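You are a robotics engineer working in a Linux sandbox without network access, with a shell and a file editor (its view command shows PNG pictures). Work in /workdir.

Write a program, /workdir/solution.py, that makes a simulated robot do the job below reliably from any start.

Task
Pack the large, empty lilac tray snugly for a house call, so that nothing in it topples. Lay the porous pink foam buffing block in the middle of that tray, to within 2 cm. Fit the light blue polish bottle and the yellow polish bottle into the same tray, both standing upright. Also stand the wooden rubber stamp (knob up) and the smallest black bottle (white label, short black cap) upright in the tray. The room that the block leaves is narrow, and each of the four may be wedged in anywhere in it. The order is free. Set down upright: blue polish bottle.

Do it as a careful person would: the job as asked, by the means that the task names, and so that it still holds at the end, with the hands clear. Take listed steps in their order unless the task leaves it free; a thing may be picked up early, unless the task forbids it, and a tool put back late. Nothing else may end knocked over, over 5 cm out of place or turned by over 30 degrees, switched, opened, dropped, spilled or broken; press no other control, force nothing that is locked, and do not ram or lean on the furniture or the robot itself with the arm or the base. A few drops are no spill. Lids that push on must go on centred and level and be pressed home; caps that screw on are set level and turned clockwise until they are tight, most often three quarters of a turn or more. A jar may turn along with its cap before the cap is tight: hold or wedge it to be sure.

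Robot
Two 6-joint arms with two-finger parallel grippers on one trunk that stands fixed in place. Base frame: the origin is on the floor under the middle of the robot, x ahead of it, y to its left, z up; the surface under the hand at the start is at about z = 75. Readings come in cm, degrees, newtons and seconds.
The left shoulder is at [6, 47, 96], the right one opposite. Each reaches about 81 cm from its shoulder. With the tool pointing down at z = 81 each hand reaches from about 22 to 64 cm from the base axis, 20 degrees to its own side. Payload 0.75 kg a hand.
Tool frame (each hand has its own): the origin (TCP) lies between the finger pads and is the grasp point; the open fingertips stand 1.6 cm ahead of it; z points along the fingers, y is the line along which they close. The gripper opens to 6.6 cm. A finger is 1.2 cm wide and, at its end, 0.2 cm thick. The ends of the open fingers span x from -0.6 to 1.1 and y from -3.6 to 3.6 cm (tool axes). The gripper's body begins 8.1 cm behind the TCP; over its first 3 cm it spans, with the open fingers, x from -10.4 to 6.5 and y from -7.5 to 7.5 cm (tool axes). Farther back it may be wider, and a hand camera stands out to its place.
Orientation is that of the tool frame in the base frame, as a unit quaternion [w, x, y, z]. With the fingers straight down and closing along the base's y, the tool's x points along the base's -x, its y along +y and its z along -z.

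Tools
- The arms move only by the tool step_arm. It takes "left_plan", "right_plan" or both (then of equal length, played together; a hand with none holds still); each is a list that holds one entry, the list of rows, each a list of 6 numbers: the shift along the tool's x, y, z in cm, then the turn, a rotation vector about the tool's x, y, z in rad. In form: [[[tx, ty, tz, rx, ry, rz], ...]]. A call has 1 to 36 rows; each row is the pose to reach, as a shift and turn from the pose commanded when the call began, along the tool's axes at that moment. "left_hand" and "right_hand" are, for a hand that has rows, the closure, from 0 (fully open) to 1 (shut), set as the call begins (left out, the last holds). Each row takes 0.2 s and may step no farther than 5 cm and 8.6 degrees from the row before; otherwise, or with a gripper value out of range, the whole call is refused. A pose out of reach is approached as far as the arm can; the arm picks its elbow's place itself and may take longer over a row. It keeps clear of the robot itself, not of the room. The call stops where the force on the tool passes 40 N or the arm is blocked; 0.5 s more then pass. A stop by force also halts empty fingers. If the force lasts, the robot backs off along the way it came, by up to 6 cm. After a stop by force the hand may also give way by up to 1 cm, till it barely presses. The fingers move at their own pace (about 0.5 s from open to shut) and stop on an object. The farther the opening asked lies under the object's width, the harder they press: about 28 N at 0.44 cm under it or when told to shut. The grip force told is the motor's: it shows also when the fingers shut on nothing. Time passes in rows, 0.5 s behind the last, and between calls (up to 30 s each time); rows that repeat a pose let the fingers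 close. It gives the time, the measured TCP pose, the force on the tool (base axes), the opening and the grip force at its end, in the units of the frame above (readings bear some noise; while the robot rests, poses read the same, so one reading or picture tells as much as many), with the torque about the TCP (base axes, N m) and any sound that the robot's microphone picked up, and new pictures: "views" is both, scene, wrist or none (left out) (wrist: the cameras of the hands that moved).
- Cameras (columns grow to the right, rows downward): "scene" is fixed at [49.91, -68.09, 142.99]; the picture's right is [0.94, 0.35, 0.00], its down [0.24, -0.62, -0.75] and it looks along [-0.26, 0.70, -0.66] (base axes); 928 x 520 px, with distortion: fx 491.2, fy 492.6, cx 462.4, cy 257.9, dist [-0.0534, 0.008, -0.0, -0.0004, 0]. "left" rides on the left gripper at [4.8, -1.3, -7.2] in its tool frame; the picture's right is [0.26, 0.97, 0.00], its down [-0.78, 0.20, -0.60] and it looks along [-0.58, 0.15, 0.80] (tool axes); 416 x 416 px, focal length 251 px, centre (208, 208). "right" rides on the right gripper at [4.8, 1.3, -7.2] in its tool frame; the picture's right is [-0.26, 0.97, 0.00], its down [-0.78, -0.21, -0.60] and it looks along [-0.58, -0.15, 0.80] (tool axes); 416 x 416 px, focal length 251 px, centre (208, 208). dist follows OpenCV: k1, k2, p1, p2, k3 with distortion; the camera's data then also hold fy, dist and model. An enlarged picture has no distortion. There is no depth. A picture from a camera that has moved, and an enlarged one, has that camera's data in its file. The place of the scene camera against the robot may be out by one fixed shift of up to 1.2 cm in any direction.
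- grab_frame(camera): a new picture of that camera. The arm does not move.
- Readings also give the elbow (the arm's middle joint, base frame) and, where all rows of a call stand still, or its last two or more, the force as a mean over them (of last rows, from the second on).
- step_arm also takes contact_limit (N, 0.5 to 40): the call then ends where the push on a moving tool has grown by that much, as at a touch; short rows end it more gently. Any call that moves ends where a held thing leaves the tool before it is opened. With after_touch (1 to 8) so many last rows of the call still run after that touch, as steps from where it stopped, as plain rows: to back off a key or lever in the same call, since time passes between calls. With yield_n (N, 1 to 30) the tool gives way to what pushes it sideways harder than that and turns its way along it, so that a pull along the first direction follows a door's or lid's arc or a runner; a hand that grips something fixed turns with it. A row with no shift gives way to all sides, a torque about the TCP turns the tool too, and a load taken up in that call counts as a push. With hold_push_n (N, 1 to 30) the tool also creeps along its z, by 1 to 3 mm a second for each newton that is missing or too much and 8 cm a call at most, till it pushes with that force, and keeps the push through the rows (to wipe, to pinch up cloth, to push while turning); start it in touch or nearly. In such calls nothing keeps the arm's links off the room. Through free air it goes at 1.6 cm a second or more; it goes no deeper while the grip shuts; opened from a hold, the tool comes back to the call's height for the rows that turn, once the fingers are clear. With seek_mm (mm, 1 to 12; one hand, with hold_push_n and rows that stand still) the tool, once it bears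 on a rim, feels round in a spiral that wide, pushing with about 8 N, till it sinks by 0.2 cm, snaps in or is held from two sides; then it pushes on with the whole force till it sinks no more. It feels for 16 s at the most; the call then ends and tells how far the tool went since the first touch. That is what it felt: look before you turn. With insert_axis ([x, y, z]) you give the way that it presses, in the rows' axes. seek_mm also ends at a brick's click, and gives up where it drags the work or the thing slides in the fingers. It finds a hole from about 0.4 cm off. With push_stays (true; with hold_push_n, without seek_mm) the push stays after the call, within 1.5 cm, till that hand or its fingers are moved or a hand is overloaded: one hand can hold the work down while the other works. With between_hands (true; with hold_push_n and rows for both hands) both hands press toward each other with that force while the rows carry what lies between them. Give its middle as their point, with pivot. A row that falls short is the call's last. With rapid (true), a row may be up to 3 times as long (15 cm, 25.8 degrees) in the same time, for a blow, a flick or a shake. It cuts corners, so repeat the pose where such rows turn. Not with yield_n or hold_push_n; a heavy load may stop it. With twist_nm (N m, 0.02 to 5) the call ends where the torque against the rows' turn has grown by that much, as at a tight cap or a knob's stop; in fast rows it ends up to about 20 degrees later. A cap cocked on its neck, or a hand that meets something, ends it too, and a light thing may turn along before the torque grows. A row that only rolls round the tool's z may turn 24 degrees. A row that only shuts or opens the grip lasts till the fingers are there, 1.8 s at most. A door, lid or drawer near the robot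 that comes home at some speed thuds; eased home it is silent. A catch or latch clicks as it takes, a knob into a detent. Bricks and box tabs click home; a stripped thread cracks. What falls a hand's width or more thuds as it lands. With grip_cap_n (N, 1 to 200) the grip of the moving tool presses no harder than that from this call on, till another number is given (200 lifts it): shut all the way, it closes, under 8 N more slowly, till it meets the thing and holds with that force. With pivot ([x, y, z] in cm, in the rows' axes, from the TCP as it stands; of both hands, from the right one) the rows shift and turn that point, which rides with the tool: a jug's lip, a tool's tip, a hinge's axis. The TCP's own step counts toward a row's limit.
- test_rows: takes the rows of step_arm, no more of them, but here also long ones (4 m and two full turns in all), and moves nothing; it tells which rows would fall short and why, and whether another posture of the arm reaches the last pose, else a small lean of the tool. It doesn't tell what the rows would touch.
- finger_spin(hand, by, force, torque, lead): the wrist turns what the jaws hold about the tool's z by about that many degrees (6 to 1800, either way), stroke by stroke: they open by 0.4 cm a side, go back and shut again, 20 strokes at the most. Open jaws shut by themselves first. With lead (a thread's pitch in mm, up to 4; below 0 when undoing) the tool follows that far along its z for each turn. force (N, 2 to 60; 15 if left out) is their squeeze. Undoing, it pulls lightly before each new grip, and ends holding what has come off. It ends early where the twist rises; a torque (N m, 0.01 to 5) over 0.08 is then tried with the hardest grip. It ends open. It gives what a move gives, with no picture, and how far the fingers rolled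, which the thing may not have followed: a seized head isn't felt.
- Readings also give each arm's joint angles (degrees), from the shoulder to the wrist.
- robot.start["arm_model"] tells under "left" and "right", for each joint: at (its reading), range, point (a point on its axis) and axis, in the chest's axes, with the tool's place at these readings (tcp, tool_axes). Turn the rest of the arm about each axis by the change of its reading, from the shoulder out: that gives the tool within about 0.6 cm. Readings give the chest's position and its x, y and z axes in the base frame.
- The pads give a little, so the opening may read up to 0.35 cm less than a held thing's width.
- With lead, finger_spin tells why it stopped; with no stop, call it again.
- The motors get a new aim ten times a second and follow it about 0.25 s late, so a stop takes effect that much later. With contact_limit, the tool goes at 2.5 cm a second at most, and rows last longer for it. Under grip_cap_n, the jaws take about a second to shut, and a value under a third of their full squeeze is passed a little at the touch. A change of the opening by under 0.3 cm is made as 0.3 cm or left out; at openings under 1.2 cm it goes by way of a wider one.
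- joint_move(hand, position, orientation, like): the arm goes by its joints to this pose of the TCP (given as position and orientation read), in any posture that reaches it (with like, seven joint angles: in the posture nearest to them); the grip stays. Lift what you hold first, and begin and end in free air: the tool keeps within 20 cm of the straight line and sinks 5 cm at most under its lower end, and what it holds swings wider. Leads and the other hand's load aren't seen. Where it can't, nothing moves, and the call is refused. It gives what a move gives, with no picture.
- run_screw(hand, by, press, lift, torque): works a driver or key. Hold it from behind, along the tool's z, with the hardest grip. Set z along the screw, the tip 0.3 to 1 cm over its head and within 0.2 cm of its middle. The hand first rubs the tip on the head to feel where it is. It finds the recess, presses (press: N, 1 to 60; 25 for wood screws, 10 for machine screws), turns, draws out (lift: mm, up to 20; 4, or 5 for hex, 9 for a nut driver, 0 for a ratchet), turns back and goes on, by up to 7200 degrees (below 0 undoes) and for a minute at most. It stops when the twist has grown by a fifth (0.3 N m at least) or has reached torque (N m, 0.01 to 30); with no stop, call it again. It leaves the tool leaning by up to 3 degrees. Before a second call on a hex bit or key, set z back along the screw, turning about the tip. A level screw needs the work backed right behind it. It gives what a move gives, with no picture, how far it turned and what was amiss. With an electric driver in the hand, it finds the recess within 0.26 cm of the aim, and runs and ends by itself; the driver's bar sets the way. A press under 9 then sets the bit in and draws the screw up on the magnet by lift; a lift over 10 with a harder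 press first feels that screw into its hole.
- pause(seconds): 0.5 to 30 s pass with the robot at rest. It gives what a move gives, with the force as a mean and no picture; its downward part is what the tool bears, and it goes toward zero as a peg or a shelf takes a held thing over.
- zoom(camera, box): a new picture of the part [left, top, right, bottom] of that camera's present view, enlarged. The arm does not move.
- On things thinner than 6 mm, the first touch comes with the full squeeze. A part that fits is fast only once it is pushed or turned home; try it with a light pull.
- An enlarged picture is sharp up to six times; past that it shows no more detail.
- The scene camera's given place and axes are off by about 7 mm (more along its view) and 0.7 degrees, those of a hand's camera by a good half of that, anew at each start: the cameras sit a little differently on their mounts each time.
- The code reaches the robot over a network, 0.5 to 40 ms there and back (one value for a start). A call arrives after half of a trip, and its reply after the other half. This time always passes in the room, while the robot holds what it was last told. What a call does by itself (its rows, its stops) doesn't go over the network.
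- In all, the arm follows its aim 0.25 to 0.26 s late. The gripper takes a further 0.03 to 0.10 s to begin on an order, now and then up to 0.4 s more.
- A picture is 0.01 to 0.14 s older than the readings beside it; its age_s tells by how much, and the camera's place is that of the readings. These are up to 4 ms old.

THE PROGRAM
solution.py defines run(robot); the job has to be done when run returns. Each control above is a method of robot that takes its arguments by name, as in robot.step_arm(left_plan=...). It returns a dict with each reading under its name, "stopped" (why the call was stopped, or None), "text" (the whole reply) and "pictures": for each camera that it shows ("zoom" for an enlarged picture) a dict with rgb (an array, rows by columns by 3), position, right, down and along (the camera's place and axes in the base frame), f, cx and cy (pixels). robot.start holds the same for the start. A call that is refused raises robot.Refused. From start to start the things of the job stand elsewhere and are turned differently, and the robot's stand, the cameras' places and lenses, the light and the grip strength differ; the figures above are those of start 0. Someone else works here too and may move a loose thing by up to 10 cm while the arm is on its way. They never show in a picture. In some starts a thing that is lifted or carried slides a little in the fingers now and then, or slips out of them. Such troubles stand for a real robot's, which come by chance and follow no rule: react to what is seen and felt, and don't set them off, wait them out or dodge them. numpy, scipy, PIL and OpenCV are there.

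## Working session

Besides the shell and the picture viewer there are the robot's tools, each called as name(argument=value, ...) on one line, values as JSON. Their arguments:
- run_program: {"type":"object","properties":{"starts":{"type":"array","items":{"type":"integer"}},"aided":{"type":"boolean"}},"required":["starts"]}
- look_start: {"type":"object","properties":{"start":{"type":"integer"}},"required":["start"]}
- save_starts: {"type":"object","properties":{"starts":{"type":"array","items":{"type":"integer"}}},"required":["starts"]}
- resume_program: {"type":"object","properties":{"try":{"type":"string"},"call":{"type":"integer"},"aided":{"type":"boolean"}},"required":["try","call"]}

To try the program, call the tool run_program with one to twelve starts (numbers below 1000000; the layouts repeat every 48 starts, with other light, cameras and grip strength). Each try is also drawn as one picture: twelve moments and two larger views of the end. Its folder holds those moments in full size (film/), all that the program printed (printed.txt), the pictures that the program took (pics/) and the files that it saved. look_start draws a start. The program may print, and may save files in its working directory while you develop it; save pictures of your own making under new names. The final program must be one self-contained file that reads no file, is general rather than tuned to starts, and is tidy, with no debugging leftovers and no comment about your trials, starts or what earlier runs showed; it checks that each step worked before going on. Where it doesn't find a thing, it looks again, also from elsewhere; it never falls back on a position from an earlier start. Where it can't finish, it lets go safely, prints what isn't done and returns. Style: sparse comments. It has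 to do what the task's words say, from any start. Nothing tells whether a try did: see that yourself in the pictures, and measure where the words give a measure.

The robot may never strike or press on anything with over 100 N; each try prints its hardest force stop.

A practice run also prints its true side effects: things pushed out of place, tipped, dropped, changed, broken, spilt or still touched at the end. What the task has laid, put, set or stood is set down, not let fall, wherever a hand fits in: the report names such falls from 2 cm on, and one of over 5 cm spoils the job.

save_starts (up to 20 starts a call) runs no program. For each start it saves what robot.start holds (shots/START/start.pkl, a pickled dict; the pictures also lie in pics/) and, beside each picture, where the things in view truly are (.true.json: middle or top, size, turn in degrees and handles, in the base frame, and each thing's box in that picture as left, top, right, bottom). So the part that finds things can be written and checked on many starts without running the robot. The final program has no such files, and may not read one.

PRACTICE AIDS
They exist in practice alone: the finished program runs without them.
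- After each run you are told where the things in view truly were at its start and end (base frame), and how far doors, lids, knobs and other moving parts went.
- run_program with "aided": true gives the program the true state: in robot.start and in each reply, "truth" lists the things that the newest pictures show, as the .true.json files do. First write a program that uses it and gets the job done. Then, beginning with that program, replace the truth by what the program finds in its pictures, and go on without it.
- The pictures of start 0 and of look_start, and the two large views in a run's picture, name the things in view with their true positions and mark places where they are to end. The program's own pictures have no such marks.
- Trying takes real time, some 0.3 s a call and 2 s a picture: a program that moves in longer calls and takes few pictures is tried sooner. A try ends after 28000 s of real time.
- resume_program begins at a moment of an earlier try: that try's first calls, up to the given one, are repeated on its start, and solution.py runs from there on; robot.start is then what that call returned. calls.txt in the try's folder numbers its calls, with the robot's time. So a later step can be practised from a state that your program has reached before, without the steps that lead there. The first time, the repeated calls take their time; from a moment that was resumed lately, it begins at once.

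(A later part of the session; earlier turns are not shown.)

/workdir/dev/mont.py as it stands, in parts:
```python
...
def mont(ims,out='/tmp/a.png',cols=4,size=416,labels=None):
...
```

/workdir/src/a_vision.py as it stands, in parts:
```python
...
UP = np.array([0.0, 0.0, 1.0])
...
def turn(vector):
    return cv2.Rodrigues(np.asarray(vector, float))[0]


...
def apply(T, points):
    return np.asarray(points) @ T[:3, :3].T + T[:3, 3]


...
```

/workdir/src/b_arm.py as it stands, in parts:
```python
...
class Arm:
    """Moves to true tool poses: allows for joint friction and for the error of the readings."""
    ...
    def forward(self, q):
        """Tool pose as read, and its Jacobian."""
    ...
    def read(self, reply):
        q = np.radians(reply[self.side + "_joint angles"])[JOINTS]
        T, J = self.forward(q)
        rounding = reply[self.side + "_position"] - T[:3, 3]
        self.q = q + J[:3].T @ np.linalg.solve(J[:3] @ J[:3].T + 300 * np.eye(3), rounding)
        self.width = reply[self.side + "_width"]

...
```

run_program(starts=[0,1,2,3,4,5], aided=true)

```text
start 0: the program ran to its end; ended at 272 s after 206 calls; force stops 0; side effects: none; picture: runs/011_start0/film.png
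truly, at the start (base frame, cm): buffing block middle [32.1, -11.0, 76.2], turned 0.0 degrees; swab tray top [29.3, 10.2, 75.4], turned -139.0 degrees; primer bottle middle [32.0, 27.0, 77.4], turned -90.0 degrees; rubber stamp middle [31.4, -41.0, 78.3], turned 47.0 degrees; sky polish bottle middle [40.0, 18.0, 77.4], turned -90.0 degrees; lemon polish bottle middle [40.0, -18.0, 77.4], turned -90.0 degrees; sky brush cap middle [40.0, 18.0, 78.9], turned -90.0 degrees; primer brush cap middle [32.0, 27.0, 78.7], turned -90.0 degrees; lemon brush cap middle [40.0, -18.0, 78.9], turned -90.0 degrees; swab tray middle [29.3, 10.2, 75.9], turned -139.0 degrees; practice nail middle [50.5, -21.5, 78.6], turned 0.0 degrees; ninety second button middle [52.0, 39.0, 85.0], slid to -0.0 (shut 0.0, open 0.2); gold nail stand middle [50.5, -21.5, 76.8], turned 0.0 degrees; practice nail middle [51.1, -26.7, 78.6], turned 0.0 degrees; sixty second button middle [52.0, 43.0, 85.0], slid to -0.0 (shut 0.0, open 0.2); practice nail middle [50.5, -31.9, 78.6], turned 0.0 degrees
truly, at the end (base frame, cm): buffing block middle [29.7, 9.3, 76.6], turned 53.0 degrees; swab tray top [29.3, 10.2, 75.4], turned -139.0 degrees; primer bottle middle [33.9, 10.5, 77.8], turned -94.0 degrees; rubber stamp middle [30.2, 14.4, 78.7], turned 42.0 degrees; sky polish bottle middle [27.9, 11.9, 77.8], turned -79.0 degrees; lemon polish bottle middle [25.8, 9.7, 77.8], turned -67.0 degrees; ninety second button middle [52.0, 39.0, 85.0], slid to -0.0 (shut 0.0, open 0.2); sixty second button middle [52.0, 43.0, 85.0], slid to -0.0 (shut 0.0, open 0.2); thirty second button middle [52.0, 47.0, 85.0], slid to -0.0 (shut 0.0, open 0.2); practice nail middle [51.1, -37.1, 78.6], turned 0.0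 degrees; practice nail middle [50.5, -31.9, 78.6], turned 0.0 degrees; sky brush cap middle [27.9, 11.9, 79.3], turned -79.0 degrees; black nail stand middle [51.1, -37.1, 76.8], turned 0.0 degrees; practice nail middle [51.1, -26.7, 78.6], turned 0.0 degrees; pink nail stand middle [50.5, -31.9, 76.8], turned 0.0 degrees; primer brush cap middle [33.9, 10.5, 79.1], turned -94.0 degrees
truly, parts that move: ninety second button slides from 0 (shut) to 2 (open) mm: -0 at the start, -0 to -0 on the way, -0 at the end; sixty second button slides from 0 (shut) to 2 (open) mm: -0 at the start, -0 to -0 on the way, -0 at the end; thirty second button slides from 0 (shut) to 2 (open) mm: -0 at the start, -0 to -0 on the way, -0 at the end; rhinestone box lid turns from 0 (shut) to 115 (open) degrees: -0 at the start, -0 to -0 on the way, -0 at the end
[206] END real 298s

start 1: the program ran to its end; ended at 121 s after 90 calls; force stops 0; side effects: none; picture: runs/011_start1/film.png
truly, at the start (base frame, cm): buffing block middle [29.5, -1.4, 76.2], turned 0.0 degrees; swab tray top [43.3, 11.1, 75.4], turned 173.0 degrees; primer bottle middle [37.0, 32.0, 77.4], turned -90.0 degrees; rubber stamp middle [41.8, -31.9, 78.3], turned -74.0 degrees; sky polish bottle middle [45.0, 23.0, 77.4], turned -90.0 degrees; lemon polish bottle middle [45.0, -13.0, 77.4], turned -90.0 degrees; lemon brush cap middle [45.0, -13.0, 78.9], turned -90.0 degrees; sky brush cap middle [45.0, 23.0, 78.9], turned -90.0 degrees; primer brush cap middle [37.0, 32.0, 78.7], turned -90.0 degrees; practice nail middle [55.5, -16.5, 78.6], turned 0.0 degrees; swab tray middle [43.3, 11.1, 75.9], turned 173.0 degrees; gold nail stand middle [55.5, -16.5, 76.8], turned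 0.0 degrees; practice nail middle [56.1, -21.7, 78.6], turned 0.0 degrees; silver nail stand middle [56.1, -21.7, 76.8], turned 0.0 degrees; practice nail middle [55.5, -26.9, 78.6], turned 0.0 degrees; ninety second button middle [57.0, 44.0, 85.0], slid to -0.0 (shut 0.0, open 0.2)
truly, at the end (base frame, cm): buffing block middle [42.5, 10.4, 76.6], turned -19.0 degrees; swab tray top [43.0, 11.2, 75.4], turned 172.0 degrees; primer bottle middle [37.0, 32.0, 77.4], turned -90.0 degrees; rubber stamp middle [41.8, -31.9, 78.3], turned -74.0 degrees; sky polish bottle middle [43.5, 13.3, 77.8], turned -105.0 degrees; lemon polish bottle middle [44.9, -12.9, 77.4], turned -98.0 degrees; lemon brush cap middle [44.9, -12.9, 78.9], turned -98.0 degrees; practice nail middle [55.5, -16.5, 78.6], turned 0.0 degrees; gold nail stand middle [55.5, -16.5, 76.8], turned 0.0 degrees; practice nail middle [56.1, -21.7, 78.6], turned 0.0 degrees; silver nail stand middle [56.1, -21.7, 76.8], turned 0.0 degrees; practice nail middle [55.5, -26.9, 78.6], turned 0.0 degrees; pink nail stand middle [55.5, -26.9, 76.8], turned 0.0 degrees; practice nail middle [56.1, -32.1, 78.6], turned 0.0 degrees; rhinestone tray middle [64.5, -20.0, 75.4], turned -90.0 degrees; black nail stand middle [56.1, -32.1, 76.8], turned 0.0 degrees
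truly, parts that move: ninety second button slides from 0 (shut) to 2 (open) mm: -0 at the start, -0 to -0 on the way, -0 at the end; sixty second button slides from 0 (shut) to 2 (open) mm: -0 at the start, -0 to -0 on the way, -0 at the end; thirty second button slides from 0 (shut) to 2 (open) mm: -0 at the start, -0 to -0 on the way, -0 at the end
[ 90] TROUBLE the right arm was stopped: stopped in row 6 (right hand): the held thing left the tool; the commanded pose is now the measured one {}
Not done: the right arm was stopped: stopped in row 6 (right hand): the held thing left the tool; the commanded pose is now the measured one
[ 90] END real 137s

start 2: the program ran to its end; ended at 314 s after 237 calls; force stops 0; side effects: none; picture: runs/011_start2/film.png
truly, at the start (base frame, cm): buffing block middle [26.8, -4.1, 76.2], turned 0.0 degrees; swab tray top [38.5, 9.9, 75.4], turned 171.0 degrees; primer bottle middle [32.0, 32.0, 77.4], turned -90.0 degrees; rubber stamp middle [29.8, -20.7, 78.3], turned 19.0 degrees; sky polish bottle middle [40.0, 23.0, 77.4], turned -90.0 degrees; lemon polish bottle middle [40.0, -13.0, 77.4], turned -90.0 degrees; lemon brush cap middle [40.0, -13.0, 78.9], turned -90.0 degrees; sky brush cap middle [40.0, 23.0, 78.9], turned -90.0 degrees; practice nail middle [50.5, -16.5, 78.6], turned 0.0 degrees; primer brush cap middle [32.0, 32.0, 78.7], turned -90.0 degrees; swab tray middle [38.5, 9.9, 75.9], turned 171.0 degrees; gold nail stand middle [50.5, -16.5, 76.8], turned 0.0 degrees; practice nail middle [51.1, -21.7, 78.6], turned 0.0 degrees; silver nail stand middle [51.1, -21.7, 76.8], turned 0.0 degrees; practice nail middle [50.5, -26.9, 78.6], turned 0.0 degrees; pink nail stand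 middle [50.5, -26.9, 76.8], turned 0.0 degrees
truly, at the end (base frame, cm): buffing block middle [38.4, 8.8, 76.6], turned -21.0 degrees; swab tray top [38.7, 9.7, 75.4], turned 171.0 degrees; primer bottle middle [34.5, 7.6, 77.8], turned -97.0 degrees; rubber stamp middle [35.7, 13.0, 78.7], turned 81.0 degrees; sky polish bottle middle [38.9, 11.8, 77.8], turned -114.0 degrees; lemon polish bottle middle [42.2, 10.9, 77.8], turned 9.0 degrees; practice nail middle [51.1, -32.1, 78.6], turned 0.0 degrees; practice nail middle [50.5, -26.9, 78.6], turned 0.0 degrees; emery board middle [48.8, -49.5, 75.2], turned -88.0 degrees; black nail stand middle [51.1, -32.1, 76.8], turned 0.0 degrees; sky brush cap middle [38.9, 11.8, 79.3], turned -114.0 degrees; pink nail stand middle [50.5, -26.9, 76.8], turned 0.0 degrees; practice nail middle [51.1, -21.7, 78.6], turned 0.0 degrees; lemon brush cap middle [42.2, 10.9, 79.3], turned 9.0 degrees; primer brush cap middle [34.5, 7.6, 79.1], turned -97.0 degrees; silver nail stand middle [51.1, -21.7, 76.8], turned 0.0 degrees
truly, parts that move: ninety second button slides from 0 (shut) to 2 (open) mm: -0 at the start, -0 to -0 on the way, -0 at the end
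[237] END real 342s

start 3: the program ran to its end; ended at 319 s after 244 calls; force stops 0; side effects: none; picture: runs/011_start3/film.png
truly, at the start (base frame, cm): buffing block middle [33.2, -15.3, 76.2], turned 0.0 degrees; swab tray top [33.8, 11.6, 75.4], turned 150.0 degrees; primer bottle middle [37.0, 27.0, 77.4], turned -90.0 degrees; rubber stamp middle [27.2, -23.4, 78.3], turned 48.0 degrees; sky polish bottle middle [45.0, 18.0, 77.4], turned -90.0 degrees; lemon polish bottle middle [45.0, -18.0, 77.4], turned -90.0 degrees; lemon brush cap middle [45.0, -18.0, 78.9], turned -90.0 degrees; primer brush cap middle [37.0, 27.0, 78.7], turned -90.0 degrees; sky brush cap middle [45.0, 18.0, 78.9], turned -90.0 degrees; practice nail middle [55.5, -21.5, 78.6], turned 0.0 degrees; ninety second button middle [57.0, 39.0, 85.0], slid to -0.0 (shut 0.0, open 0.2); practice nail middle [56.1, -26.7, 78.6], turned 0.0 degrees; gold nail stand middle [55.5, -21.5, 76.8], turned 0.0 degrees; silver nail stand middle [56.1, -26.7, 76.8], turned 0.0 degrees; swab tray middle [33.8, 11.6, 75.9], turned 150.0 degrees; thirty second button middle [57.0, 47.0, 85.0], slid to -0.0 (shut 0.0, open 0.2)
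truly, at the end (base frame, cm): buffing block middle [32.7, 11.1, 76.6], turned -41.0 degrees; swab tray top [33.6, 11.7, 75.4], turned 150.0 degrees; primer bottle middle [29.0, 10.9, 77.8], turned -121.0 degrees; rubber stamp middle [32.2, 15.4, 78.7], turned 150.0 degrees; sky polish bottle middle [34.7, 13.6, 77.8], turned -105.0 degrees; lemon polish bottle middle [37.5, 11.3, 77.8], turned -16.0 degrees; ninety second button middle [57.0, 39.0, 85.0], slid to -0.0 (shut 0.0, open 0.2); sixty second button middle [57.0, 43.0, 85.0], slid to -0.0 (shut 0.0, open 0.2); sky brush cap middle [34.7, 13.6, 79.3], turned -105.0 degrees; thirty second button middle [57.0, 47.0, 85.0], slid to -0.0 (shut 0.0, open 0.2); primer brush cap middle [29.0, 10.9, 79.1], turned -121.0 degrees; lemon brush cap middle [37.5, 11.3, 79.3], turned -16.0 degrees; practice nail middle [56.1, -37.1, 78.6], turned 0.0 degrees; practice nail middle [55.5, -31.9, 78.6], turned 0.0 degrees; black nail stand middle [56.1, -37.1, 76.8], turned 0.0 degrees; practice nail middle [56.1, -26.7, 78.6], turned 0.0 degrees
truly, parts that move: ninety second button slides from 0 (shut) to 2 (open) mm: -0 at the start, -0 to -0 on the way, -0 at the end; thirty second button slides from 0 (shut) to 2 (open) mm: -0 at the start, -0 to -0 on the way, -0 at the end; rhinestone box lid turns from 0 (shut) to 115 (open) degrees: -0 at the start, -0 to -0 on the way, -0 at the end; sixty second button slides from 0 (shut) to 2 (open) mm: -0 at the start, -0 to -0 on the way, -0 at the end
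[244] END real 337s

start 4: the program ran to its end; ended at 144 s after 106 calls; force stops 0; side effects: polish yellow was dropped, not set down; picture: runs/011_start4/film.png
truly, at the start (base frame, cm): buffing block middle [31.6, -7.0, 76.2], turned 0.0 degrees; swab tray top [34.8, 6.0, 75.4], turned 28.0 degrees; primer bottle middle [37.0, 32.0, 77.4], turned -90.0 degrees; rubber stamp middle [39.5, -36.7, 78.3], turned -60.0 degrees; sky polish bottle middle [45.0, 23.0, 77.4], turned -90.0 degrees; lemon polish bottle middle [45.0, -13.0, 77.4], turned -90.0 degrees; lemon brush cap middle [45.0, -13.0, 78.9], turned -90.0 degrees; sky brush cap middle [45.0, 23.0, 78.9], turned -90.0 degrees; primer brush cap middle [37.0, 32.0, 78.7], turned -90.0 degrees; swab tray middle [34.8, 6.0, 75.9], turned 28.0 degrees; practice nail middle [55.5, -16.5, 78.6], turned 0.0 degrees; practice nail middle [56.1, -21.7, 78.6], turned 0.0 degrees; gold nail stand middle [55.5, -16.5, 76.8], turned 0.0 degrees; practice nail middle [55.5, -26.9, 78.6], turned 0.0 degrees; silver nail stand middle [56.1, -21.7, 76.8], turned 0.0 degrees; pink nail stand middle [55.5, -26.9, 76.8], turned 0.0 degrees
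truly, at the end (base frame, cm): buffing block middle [35.3, 5.2, 76.6], turned 15.0 degrees; swab tray top [34.8, 6.0, 75.4], turned 28.0 degrees; primer bottle middle [37.0, 32.0, 77.4], turned -90.0 degrees; rubber stamp middle [39.5, -36.7, 78.3], turned -60.0 degrees; sky polish bottle middle [33.7, 8.1, 77.8], turned -111.0 degrees; lemon polish bottle middle [16.4, 1.0, 7.0], turned -75.0 degrees; primer brush cap middle [37.0, 32.0, 78.7], turned -90.0 degrees; practice nail middle [56.1, -32.1, 78.6], turned 0.0 degrees; practice nail middle [55.5, -26.9, 78.6], turned 0.0 degrees; emery board middle [53.8, -49.5, 75.2], turned -88.0 degrees; sky brush cap middle [33.7, 8.1, 79.3], turned -111.0 degrees; black nail stand middle [56.1, -32.1, 76.8], turned 0.0 degrees; pink nail stand middle [55.5, -26.9, 76.8], turned 0.0 degrees; practice nail middle [56.1, -21.7, 78.6], turned 0.0 degrees; silver nail stand middle [56.1, -21.7, 76.8], turned 0.0 degrees; practice nail middle [55.5, -16.5, 78.6], turned 0.0 degrees
truly, parts that move: ninety second button slides from 0 (shut) to 2 (open) mm: -0 at the start, -0 to -0 on the way, -0 at the end
[104] TROUBLE the yellow bottle does not stand where it was set down {'yellow bottle': ([16.4, 1.0, 7.0], 0)}
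[106] TROUBLE the yellow bottle is not to be seen {'yellow bottle': ([16.4, 1.0, 7.0], 0)}
Not done: the yellow bottle is not to be seen
[106] END real 158s

start 5: the program ran to its end; ended at 296 s after 221 calls; force stops 0; side effects: none; picture: runs/011_start5/film.png
truly, at the start (base frame, cm): buffing block middle [34.5, -7.5, 76.2], turned 0.0 degrees; swab tray top [30.8, 3.9, 75.4], turned 159.0 degrees; primer bottle middle [27.0, 27.0, 77.4], turned -90.0 degrees; rubber stamp middle [38.1, -25.4, 78.3], turned -41.0 degrees; sky polish bottle middle [35.0, 18.0, 77.4], turned -90.0 degrees; lemon polish bottle middle [35.0, -18.0, 77.4], turned -90.0 degrees; lemon brush cap middle [35.0, -18.0, 78.9], turned -90.0 degrees; sky brush cap middle [35.0, 18.0, 78.9], turned -90.0 degrees; primer brush cap middle [27.0, 27.0, 78.7], turned -90.0 degrees; practice nail middle [45.5, -21.5, 78.6], turned 0.0 degrees; swab tray middle [30.8, 3.9, 75.9], turned 159.0 degrees; gold nail stand middle [45.5, -21.5, 76.8], turned 0.0 degrees; practice nail middle [46.1, -26.7, 78.6], turned 0.0 degrees; silver nail stand middle [46.1, -26.7, 76.8], turned 0.0 degrees; practice nail middle [45.5, -31.9, 78.6], turned 0.0 degrees; ninety second button middle [47.0, 39.0, 85.0], slid to -0.0 (shut 0.0, open 0.2)
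truly, at the end (base frame, cm): buffing block middle [30.5, 2.9, 76.6], turned 147.0 degrees; swab tray top [30.8, 3.9, 75.4], turned 159.0 degrees; primer bottle middle [26.4, 2.6, 77.8], turned -98.0 degrees; rubber stamp middle [28.5, 7.7, 78.7], turned 69.0 degrees; sky polish bottle middle [31.5, 6.1, 77.8], turned -113.0 degrees; lemon polish bottle middle [34.7, 4.4, 77.8], turned 30.0 degrees; practice nail middle [46.1, -37.1, 78.6], turned 0.0 degrees; practice nail middle [45.5, -31.9, 78.6], turned 0.0 degrees; black nail stand middle [46.1, -37.1, 76.8], turned 0.0 degrees; practice nail middle [46.1, -26.7, 78.6], turned 0.0 degrees; pink nail stand middle [45.5, -31.9, 76.8], turned 0.0 degrees; emery board middle [43.8, -54.5, 75.2], turned -88.0 degrees; practice nail middle [45.5, -21.5, 78.6], turned 0.0 degrees; silver nail stand middle [46.1, -26.7, 76.8], turned 0.0 degrees; gold nail stand middle [45.5, -21.5, 76.8], turned 0.0 degrees; rhinestone box lid middle [55.4, -36.5, 77.2], turned to -0.0 degrees (shut 0.0, open 115.0)
truly, parts that move: ninety second button slides from 0 (shut) to 2 (open) mm: -0 at the start, -0 to -0 on the way, -0 at the end; rhinestone box lid turns from 0 (shut) to 115 (open) degrees: -0 at the start, -0 to -0 on the way, -0 at the end
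[221] END real 335s
```

```bash
cd /workdir && cat > dev/show.py <<'E'
import pickle,sys,cv2,numpy as np
sys.path.insert(0,'dev');from mont import mont
L=pickle.load(open('runs/'+sys.argv[1]+'/log.pkl','rb'));a,b=int(sys.argv[2]),int(sys.argv[3]);size=int(sys.argv[4]) if len(sys.argv)>4 else 416
ims=[];lab=[]
for l in L:
    if l['kind']=='view' and a<=l['call']<=b:
        im=cv2.imdecode(l['png'],1)[...,::-1].copy();t=str(l['call'])
        for f in L:
            if f['kind']=='fit' and f['call']==l['call']:
                for u in f['uv']:cv2.circle(im,(int(u[0]*8),int(u[1]*8)),5,(0,255,0) if f['match']>.5 else (255,0,0),-1,cv2.LINE_AA,3)
                t+=f" {f['name'][:3]}{f['match']:.2f}"
        ims.append(im);lab.append(t)
ims,lab=ims[:12],lab[:12]
mont(ims,cols=min(len(ims),1260//size),size=size,labels=lab)
E
tail -22 runs/011_start4/trace.txt | cut -c1-170; tail -6 runs/011_start1/trace.txt | cut -c1-170; python dev/show.py 011_start4 95 104
```

```text
[ 84   116s]   move r [ 45.65 -13.58  87.5 ] miss [-0.22 -0.2  -1.17] w 6.59
[ 85   116s]    fit sight yellow bottle m=0.94 n=114 d [-0.55  0.53  0.42] rot [ 1.6  0.5 -0. ]
[ 87   119s]   move r [ 45.2  -13.34  84.84] miss [ 0.09 -0.03  0.09] w 3.94
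[ 88   119s]    fit sight yellow bottle m=0.96 n=126 d [0.05 0.   0.02] rot [ 0.2 -0.1  0. ]
[ 89   121s]   move r [ 45.23 -13.38  80.94] miss [ 0.   -0.02 -0.07] w 3.94
[ 90   121s]    fit sight yellow bottle m=0.93 n=170 d [ 0.05 -0.01 -0.06] rot [-0.1  0.  -0. ]
[ 92   124s]    fit sight_load yellow bottle m=0.88 n=158 d [ 0.02 -0.01 -0.01] rot [ 0.3  0.  -0. ]
[ 93   126s]   move r [ 45.15 -13.55  84.3 ] miss [-0.05 -0.11  0.1 ] w 1.78
[ 94   126s]    fit sight_load yellow bottle m=0.78 n=155 d [-0.08 -0.05  0.01] rot [ 0.5 -1.  -0. ]
[ 95   130s]   move r [26.  -0.  84.3] miss [ 0.35 -0.14 -0.19] w 1.78
[ 96   132s]   move r [26.  -0.  76.5] miss [-0.09  0.   -0.06] w 1.78
[ 97   132s]    fit sight_load yellow bottle m=0.87 n=158 d [ 0.08  0.05 -0.01] rot [-0.5  1.   0. ]
[ 98   134s]   move r [26.   0.  74.8] miss [0.09 0.19 0.23] w 1.78
[ 99   134s]    fit sight_load yellow bottle m=0.87 n=161 d [ 0.14 -0.01 -0.04] rot [ 0.2  1.8 -0. ]
[101   137s]   move r [26.08  0.16 84.37] miss [0.04 0.09 0.09] w 2.68
[103   140s]   move r [26.05  0.3  87.58] miss [0.02 0.08 0.1 ] w 6.59
[104   140s]    fit sight yellow bottle m=0.23 n=111 d [1.   0.22 0.83] rot [-0.1 -0.2 -0. ]
[104   140s] TROUBLE the yellow bottle does not stand where it was set down {'yellow bottle': ([16.4, 1.0, 7.0], 0)}
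[105   144s]   move r [ 28.   -39.93 103.99] miss [-0.33 -0.21  0.  ] w 6.59
[106   144s]    detect yellow bottle  0.11 [ 54.43 -13.55  74.98]
[106   144s] TROUBLE the yellow bottle is not to be seen {'yellow bottle': ([16.4, 1.0, 7.0], 0)}
[106   144s] END real 158s
[ 85   114s]    fit sight yellow bottle m=0.94 n=131 d [-0.02 -0.   -0.03] rot [0.1 0.  0. ]
[ 86   116s]   move r [ 45.01 -12.91  80.97] miss [-0.02  0.07  0.01] w 3.92
[ 87   116s]    fit sight yellow bottle m=0.90 n=162 d [ 0.04  0.03 -0.06] rot [-0. -0. -0.]
[ 89   119s]    fit sight_load yellow bottle m=0.85 n=160 d [ 0.01 -0.08 -0.02] rot [ 1.1 -0.  -0. ]
[ 90   121s] TROUBLE the right arm was stopped: stopped in row 6 (right hand): the held thing left the tool; the commanded pose is now the measured one {}
[ 90   121s] END real 137s
```

View /tmp/a.png

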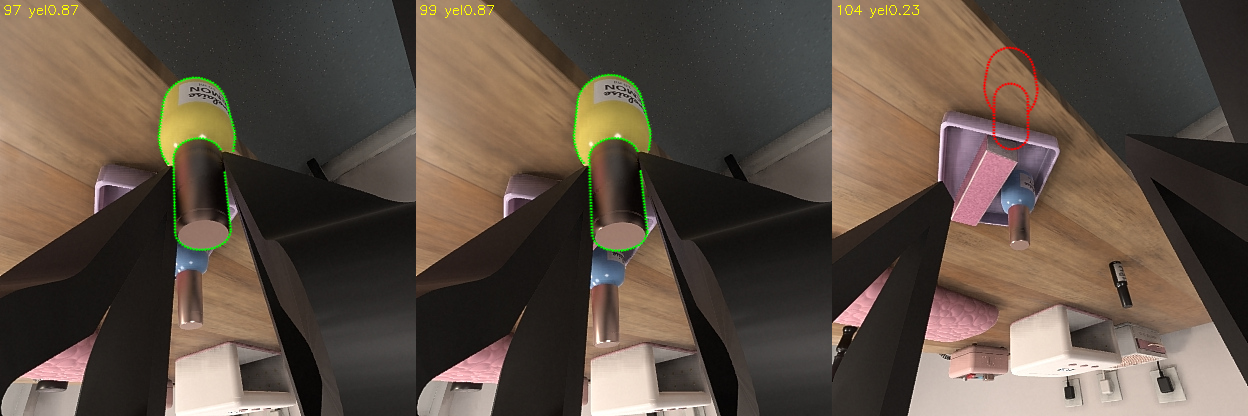

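```bash
cd /workdir && cat > dev/reg.py <<'E'
import pickle,sys,glob
exec(''.join(open(f'src/{n}.py').read() for n in('a_vision','b_arm')))
np.set_printoptions(precision=2,suppress=True,linewidth=220)
class R:pass
rows=[];E={}
for d in sorted(glob.glob('runs/'+sys.argv[1]+'*')):
    L=pickle.load(open(d+'/log.pkl','rb'));r=R();r.start=pickle.load(open(f"shots/{int(d.split('start')[1])%48 if int(d.split('start')[1])%48<32 else 0}/start.pkl",'rb'));A={s:Arm(r,s) for s in('left','right')}
    fr={}
    for l in L:
        if l['kind']!='move' or l['k'].get('touching'):continue
        a=A[l['side']];tr=l['goal']-l['q0'];fr[l['side']]=np.degrees(l['lag0'])
        def f(q):
            T=a.forward(q)[0];w=apply(T,a.wrist)-a.shoulder;el=a.points[2]-a.shoulder
            e=turn(a.axes[1]*(q[1]-a.zero[1]))@el;u=np.cross(a.axes[1],UP);u*=np.sign(u@(a.points[4]-a.shoulder));return np.array([np.hypot(*w[:2]),np.hypot(*w[:2])-e@u,norm(w)])
        long=abs(tr).max()>=.25
        E.setdefault('long' if long else 'tiny' if abs(tr).max()<.015 else 'short',[]).append([np.hypot(*l['e'][:2]),abs(l['e'][2])])
        if long:rows.append(np.r_[np.degrees(l['goal']-l['q']),f(l['goal'])-f(l['q0']),np.sign(tr)])
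    print(d,fr['left'],fr['right'], 'maxF',max(norm(l['r'][s+'_contact_force']) for l in L if l['kind']=='step' for s in A).round())
X=np.array(rows)
for j in(0,1,2,4):
    M=np.c_[X[:,6:8]/10,X[:,9+j],np.ones(len(X))];c=np.linalg.lstsq(M,X[:,j],rcond=None)[0];print(j,c,X[:,j].std().round(2),(X[:,j]-M@c).std().round(2))
for k,v in E.items():print(k,len(v),np.percentile(v,[50,90,100],axis=0).T)
E
python dev/reg.py 011; python - <<'E'
import pickle
L=pickle.load(open('/workdir/runs/011_start1/log.pkl','rb'))
for l in [l for l in L if l['kind']=='step'][-2:]:print({k:v for k,v in l['r'].items() if 'left' not in k and 'chest' not in k})
E
for s in 0 2 3 5; do grep -E "packed|room" runs/011_start$s/trace.txt | grep -v "fit " | tail -5 | cut -c14-150; grep room runs/011_start$s/trace.txt | awk '{printf "%s ",$NF}'; echo; done
```

```text
runs/011_start0 [0.12 0.98 0.49 0.14 0.14 0.16] [0.09 1.25 0.52 0.14 0.26 0.12] maxF 25.0
runs/011_start1 [0.14 1.15 0.45 0.1  0.24 0.13] [0.12 1.13 0.44 0.15 0.21 0.2 ] maxF 23.0
runs/011_start2 [0.12 1.11 0.51 0.18 0.22 0.14] [0.12 1.06 0.48 0.15 0.21 0.21] maxF 23.0
runs/011_start3 [0.12 0.99 0.48 0.13 0.26 0.23] [0.12 1.12 0.46 0.15 0.28 0.12] maxF 24.0
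runs/011_start4 [0.12 1.1  0.52 0.16 0.19 0.16] [0.11 1.18 0.48 0.17 0.22 0.12] maxF 26.0
runs/011_start5 [0.12 1.11 0.37 0.1  0.17 0.18] [0.12 1.1  0.36 0.2  0.14 0.18] maxF 28.0
0 [-0.26 -0.02  0.03  0.34] 0.6 0.42
1 [-0.41  0.57 -0.06 -0.1 ] 0.88 0.25
2 [ 0.12 -0.27 -0.06 -0.02] 0.45 0.34
4 [-0.13  0.15 -0.01  0.  ] 0.35 0.25
long 117 [[0.22 0.39 0.73]
 [0.24 0.83 1.86]]
short 285 [[0.09 0.18 0.35]
 [0.07 0.21 0.72]]
tiny 53 [[0.13 0.25 0.44]
 [0.12 0.27 0.45]]
{'stopped': None, 'time': 118.8, 'right_position': [44.96, -12.88, 81.05], 'right_orientation': [0.177, -0.393, 0.899, 0.079], 'right_contact_force': [2.4, 1.8, 7.1], 'right_mean force': [-0.13, 0.91, 5.47], 'right_torque': [-0.26, 0.31, 0.12], 'right_width': 1.78, 'right_finger_force': 14.7, 'right_joint angles': [40.1, 31.8, 0.0, 97.1, 5.9, 29.1, -11.8], 'right_elbow': [21.99, -33.61, 118.4], "right joints allow a turn about the tool's z of": [180.0, -160.0]}
{'stopped': 'stopped in row 6 (right hand): the held thing left the tool; the commanded pose is now the measured one', 'time': 121.0, 'right_position': [44.97, -12.82, 88.04], 'right_orientation': [0.178, -0.392, 0.899, 0.081], 'right_contact_force': [1.1, 1.3, 1.2], 'right_torque': [-0.13, 0.02, 0.06], 'right_width': 0.0, 'right_finger_force': 0.1, 'right_joint angles': [40.1, 24.5, 0.0, 94.0, 4.9, 39.1, -10.2], 'right_elbow': [19.71, -35.5, 120.79], "right joints allow a turn about the tool's z of": [180.0, -160.0], 'stopped in row 6 (right hand)': 'the held thing left the tool; the commanded pose is now the measured one'}
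   packed buffing block [-0.32 -0.9   0.2 ] slot [-0.1  -1.02  0.21] true [ 0.29  0.94  0.21  0.   75.4 ]
   packed blue bottle [ 0.08  2.17 -1.31] slot [ 0.12  2.35 -0.  ] true [-0.06 -2.2   1.05  0.   75.4 ]
   packed yellow bottle [-3.    1.95  0.52] slot [-3.29  1.8  -0.  ] true [ 2.97 -1.92  1.26  0.   75.4 ]
   packed stamp [ 3.43  2.58 -3.15] slot [ 3.42  2.7  -0.  ] true [-3.43 -2.58  0.02  0.   75.4 ]
   packed black bottle [ 3.65 -2.76 -1.57] slot [ 3.72 -2.8  -0.  ] true [-3.67  2.79  0.79  0.   75.4 ]
0.34 0.34 0.34 0.31 0.3 0.3 0.31 0.32 0.32 0.32 0.32 0.32 0.32 0.32 0.4 0.4 0.4 
   packed buffing block [-0.15 -0.98 -0.21] slot [ 0.1  -1.02 -0.21] true [ 0.16  0.94 -0.21  0.   75.4 ]
   packed blue bottle [-0.14  2.1  -0.78] slot [-0.25  2.26 -0.  ] true [ 0.13 -2.11  1.31  0.   75.4 ]
   packed yellow bottle [3.25 1.7  0.26] slot [ 3.25  1.65 -0.  ] true [-3.27 -1.73  0.31  0.   75.4 ]
   packed stamp [-3.51  2.73 -1.57] slot [-3.43  2.7  -0.  ] true [ 3.48 -2.79 -1.57  0.   75.4 ]
   packed black bottle [-3.84 -2.76 -0.52] slot [-3.79 -2.87 -0.  ] true [ 3.82  2.73 -1.54  0.   75.4 ]
0.34 0.34 0.34 0.34 0.33 0.32 0.32 0.31 0.31 0.32 0.33 0.32 0.32 0.33 0.33 
   packed buffing block [0.52 0.89 2.95] slot [-0.1   0.99 -0.2 ] true [ 0.48  0.97 -0.19  0.   75.4 ]
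   packed blue bottle [-0.01 -2.25  2.62] slot [ 0.2 -2.3 -0. ] true [-0.   -2.2  -1.31  0.   75.4 ]
   packed yellow bottle [-3.54 -1.66 -2.88] slot [-3.32 -1.61 -0.  ] true [-3.58 -1.6   0.24  0.   75.4 ]
   packed stamp [ 3.09 -2.56 -3.13] slot [ 3.1  -2.66 -0.  ] true [ 3.06 -2.5   0.    0.   75.4 ]
   packed black bottle [3.66 2.95 2.62] slot [ 3.79  2.87 -0.  ] true [ 3.58  2.99  1.55  0.   75.4 ]
0.34 0.34 0.34 0.35 0.3 0.29 0.27 0.34 0.32 0.32 0.32 0.32 0.32 0.32 0.33 0.33 
   packed buffing block [-0.09  0.96 -0.2 ] slot [-0.1   0.99 -0.2 ] true [-0.08  1.04 -0.21  0.   75.4 ]
   packed blue bottle [ 0.15 -2.26  2.36] slot [ 0.17 -2.32 -0.  ] true [ 0.13 -2.3   1.54  0.   75.4 ]
   packed yellow bottle [-3.44 -1.88 -1.05] slot [-3.29 -1.74 -0.  ] true [-3.46 -1.86  0.89  0.   75.4 ]
   packed stamp [ 3.55 -2.73  3.09] slot [ 3.4  -2.65 -0.  ] true [ 3.51 -2.72 -1.57  0.   75.4 ]
   packed black bottle [3.73 2.77 2.62] slot [3.76 2.84 0.  ] true [ 3.64  2.79 -1.34  0.   75.4 ]
0.34 0.34 0.34 0.34 0.34 0.35 0.34 0.33 0.33 0.33 0.33 0.31 0.3 0.3 0.34 0.34 0.33 0.34 0.35 0.36 0.36 
```

```bash
cd /workdir && cat > dev/tt.py <<'E'
import pickle,sys,numpy as np
np.set_printoptions(precision=2,suppress=True,linewidth=220)
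L=pickle.load(open('runs/'+sys.argv[1]+'/log.pkl','rb'));last={}
for l in L:
    if l['kind']=='view' and int(sys.argv[2])<=l['call']<=int(sys.argv[3]):
        o=''
        for n,t in l['truth'].items():
            v=(t['centre'],t['yaw'],t['tilt'],t['foot_top_z'][0])
            if last.get(n,v)!=v and (len(sys.argv)<5 or n[:3] in sys.argv[4]):o+=f' {n[:3]} {v}'
            last[n]=v
        if o:print(l['call'],o)
E
for s in 1 2 3; do python dev/tt.py 011_start$s 0 300 tra; done; awk '/PLAN buffing block left/{f=1} f&&/DONE/{exit} f' runs/011_start3/trace.txt | tail -17 | cut -c1-150;  python dev/tt.py 011_start3 55 72
```

```text
41  tra ([43.1, 11.2, 75.9], 172.0, 0, 75.0)
43  tra ([43.0, 11.2, 75.9], 172.0, 0, 75.0)
46  tra ([38.7, 9.8, 75.9], 171.0, 0, 75.0)
231  tra ([38.7, 9.7, 75.9], 171.0, 0, 75.0)
64  tra ([33.7, 11.7, 75.9], 150.0, 0, 75.0)
66  tra ([33.6, 11.7, 75.9], 150.0, 0, 75.0)
71  tra ([33.5, 11.7, 75.9], 150.0, 0, 75.0)
151  tra ([33.6, 11.7, 75.9], 150.0, 0, 75.0)
[ 58    85s]    room 0.34
[ 59    87s]   move l [33.44 10.47 78.4 ] miss [0.06 0.06 0.  ] w 2.19
[ 60    87s]    fit sight_load buffing block m=0.85 n=175 d [-0. -0.  0.] rot [ 0.2 -0.1 -0.1]
[ 60    87s]    fit sight tray m=1.00 n=126 d [-0.   -0.02 -0.01] rot [-0.   0.  -0.1]
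[ 61    88s]   move l [33.44 10.45 77.2 ] miss [0.1  0.06 0.02] w 2.19
[ 62    88s]    fit sight_load buffing block m=0.80 n=173 d [-0. -0.  0.] rot [ 0.1 -0.  -0. ]
[ 62    88s]    fit sight tray m=1.00 n=116 d [-0.01 -0.01  0.01] rot [0. 0. 0.]
[ 63    90s]   move l [33.44 10.45 75.9 ] miss [ 0.02 -0.09  0.03] w 2.19
[ 64    90s]    fit sight_load buffing block m=0.79 n=173 d [-0. -0.  0.] rot [ 0.1 -0.  -0. ]
[ 64    90s]    fit sight tray m=1.00 n=104 d [-0.13  0.04 -0.01] rot [ 0.   0.1 -0.2]
[ 65    91s]   move l [33.31 10.49 75.2 ] miss [-0.05  0.04 -0.07] w 2.19
[ 66    91s]    fit sight_load buffing block m=0.79 n=181 d [-0.02  0.11  0.14] rot [-0.5 -1.5  0.3]
[ 66    91s]    fit sight tray m=0.99 n=100 d [-0.11  0.02  0.01] rot [ 0.1 -0.  -0.2]
[ 68    95s]   move l [33.23 10.23 80.18] miss [-0.05 -0.01 -0.  ] w 3.4
[ 70    98s]   move l [33.14 10.05 87.5 ] miss [-0.08 -0.02  0.05] w 6.6
[ 71    98s]    fit sight tray m=0.99 n=124 d [ 0.07  0.19 -0.01] rot [ 0.3 -0.3  0.2]
[ 71    98s]    fit sight_packed buffing block m=0.80 n=97 d [-0.18 -0.11 -0.  ] rot [ 0.  -0.   0.3]
58  buf ([32.8, 11.1, 81.5], -41.0, 1, 80.2)
60  buf ([32.9, 11.3, 80.0], -41.0, 1, 78.7)
62  buf ([32.9, 11.2, 78.8], -41.0, 1, 77.5)
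64  buf ([32.9, 11.1, 77.5], -41.0, 0, 76.2) tra ([33.7, 11.7, 75.9], 150.0, 0, 75.0)
66  buf ([32.7, 11.3, 76.7], -41.0, 0, 75.5) tra ([33.6, 11.7, 75.9], 150.0, 0, 75.0)
71  buf ([32.6, 11.2, 76.6], -41.0, 0, 75.4) tra ([33.5, 11.7, 75.9], 150.0, 0, 75.0)
```

```bash
cd /workdir && awk '/PLAN buffing block left/{f=1} f&&/DONE/{exit} f' runs/011_start3/trace.txt | head -19 | cut -c1-150; python dev/tt.py 011_start3 30 58 buf; python dev/show.py 011_start3 48 56
```

```text
[ 36    54s] PLAN buffing block left at [29.84 -2.1  75.  ] tilt 22 reach/roll [51.67  1.22] spot None there [38.55  0.25]
[ 37    57s]   move r [ 27.97 -39.96 104.  ] miss [-0.2  -0.25  0.15] w 6.56
[ 39    63s]   move l [30.03 -2.1  87.5 ] miss [ 0.13  0.3  -1.41] w 6.6
[ 40    63s]    fit sight buffing block m=0.99 n=97 d [ 0.84 -0.18 -0.48] rot [-0.1  0.   3. ]
[ 42    66s]   move l [30.88 -2.24 80.17] miss [-0.04  0.04 -0.02] w 4.73
[ 43    66s]    fit sight buffing block m=0.92 n=156 d [0.04 0.12 0.19] rot [ 0.2 -0.1 -0.2]
[ 44    68s]   move l [30.92 -2.14 77.47] miss [-0.09 -0.04 -0.04] w 4.73
[ 45    68s]    fit sight buffing block m=0.83 n=197 d [0.45 0.06 0.02] rot [-0.6  0.7 -0.1]
[ 46    70s]   move l [31.39 -2.06 77.47] miss [-0.06  0.07 -0.05] w 4.73
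[ 47    70s]    fit sight buffing block m=0.86 n=199 d [-0.45 -0.07  0.12] rot [-0.1 -0.1 -0. ]
[ 48    71s]   move l [30.94 -2.12 77.47] miss [ 0.09  0.1  -0.1 ] w 4.73
[ 49    71s]    fit sight buffing block m=0.83 n=210 d [ 0.09 -0.01 -0.01] rot [-0.1  0.3 -0. ]
[ 51    75s]    fit sight_load buffing block m=0.75 n=182 d [-0.06  0.04 -0.01] rot [ 0.   0.6 -0.5]
[ 52    78s]   move l [30.9  -1.98 84.33] miss [-0.04 -0.   -0.07] w 2.19
[ 53    78s]    fit sight_load buffing block m=0.72 n=182 d [ 0.01  0.   -0.01] rot [-0.1  0.2  0.1]
[ 54    81s]   move l [33.47 10.55 84.7 ] miss [-0.11 -0.1   0.41] w 2.19
[ 55    82s]   move l [33.47 10.55 84.3 ] miss [-0.01  0.17 -0.43] w 2.19
[ 56    82s]    fit sight_load buffing block m=0.77 n=172 d [0.12 0.   0.11] rot [-0.  -3.7  0.1]
[ 56    82s]    fit sight tray m=0.80 n=68 d [-0.02 -0.09  0.21] rot [-0.1  0.  -0.6]
36  buf ([29.9, -2.0, 76.2], 2.0, 0, 75.0)
51  buf ([29.8, -1.8, 76.3], 2.0, 0, 75.0)
53  buf ([29.8, -1.8, 85.5], 2.0, 0, 84.2)
56  buf ([32.7, 11.6, 85.0], -40.0, 4, 83.5)
58  buf ([32.8, 11.1, 81.5], -41.0, 1, 80.2)
```

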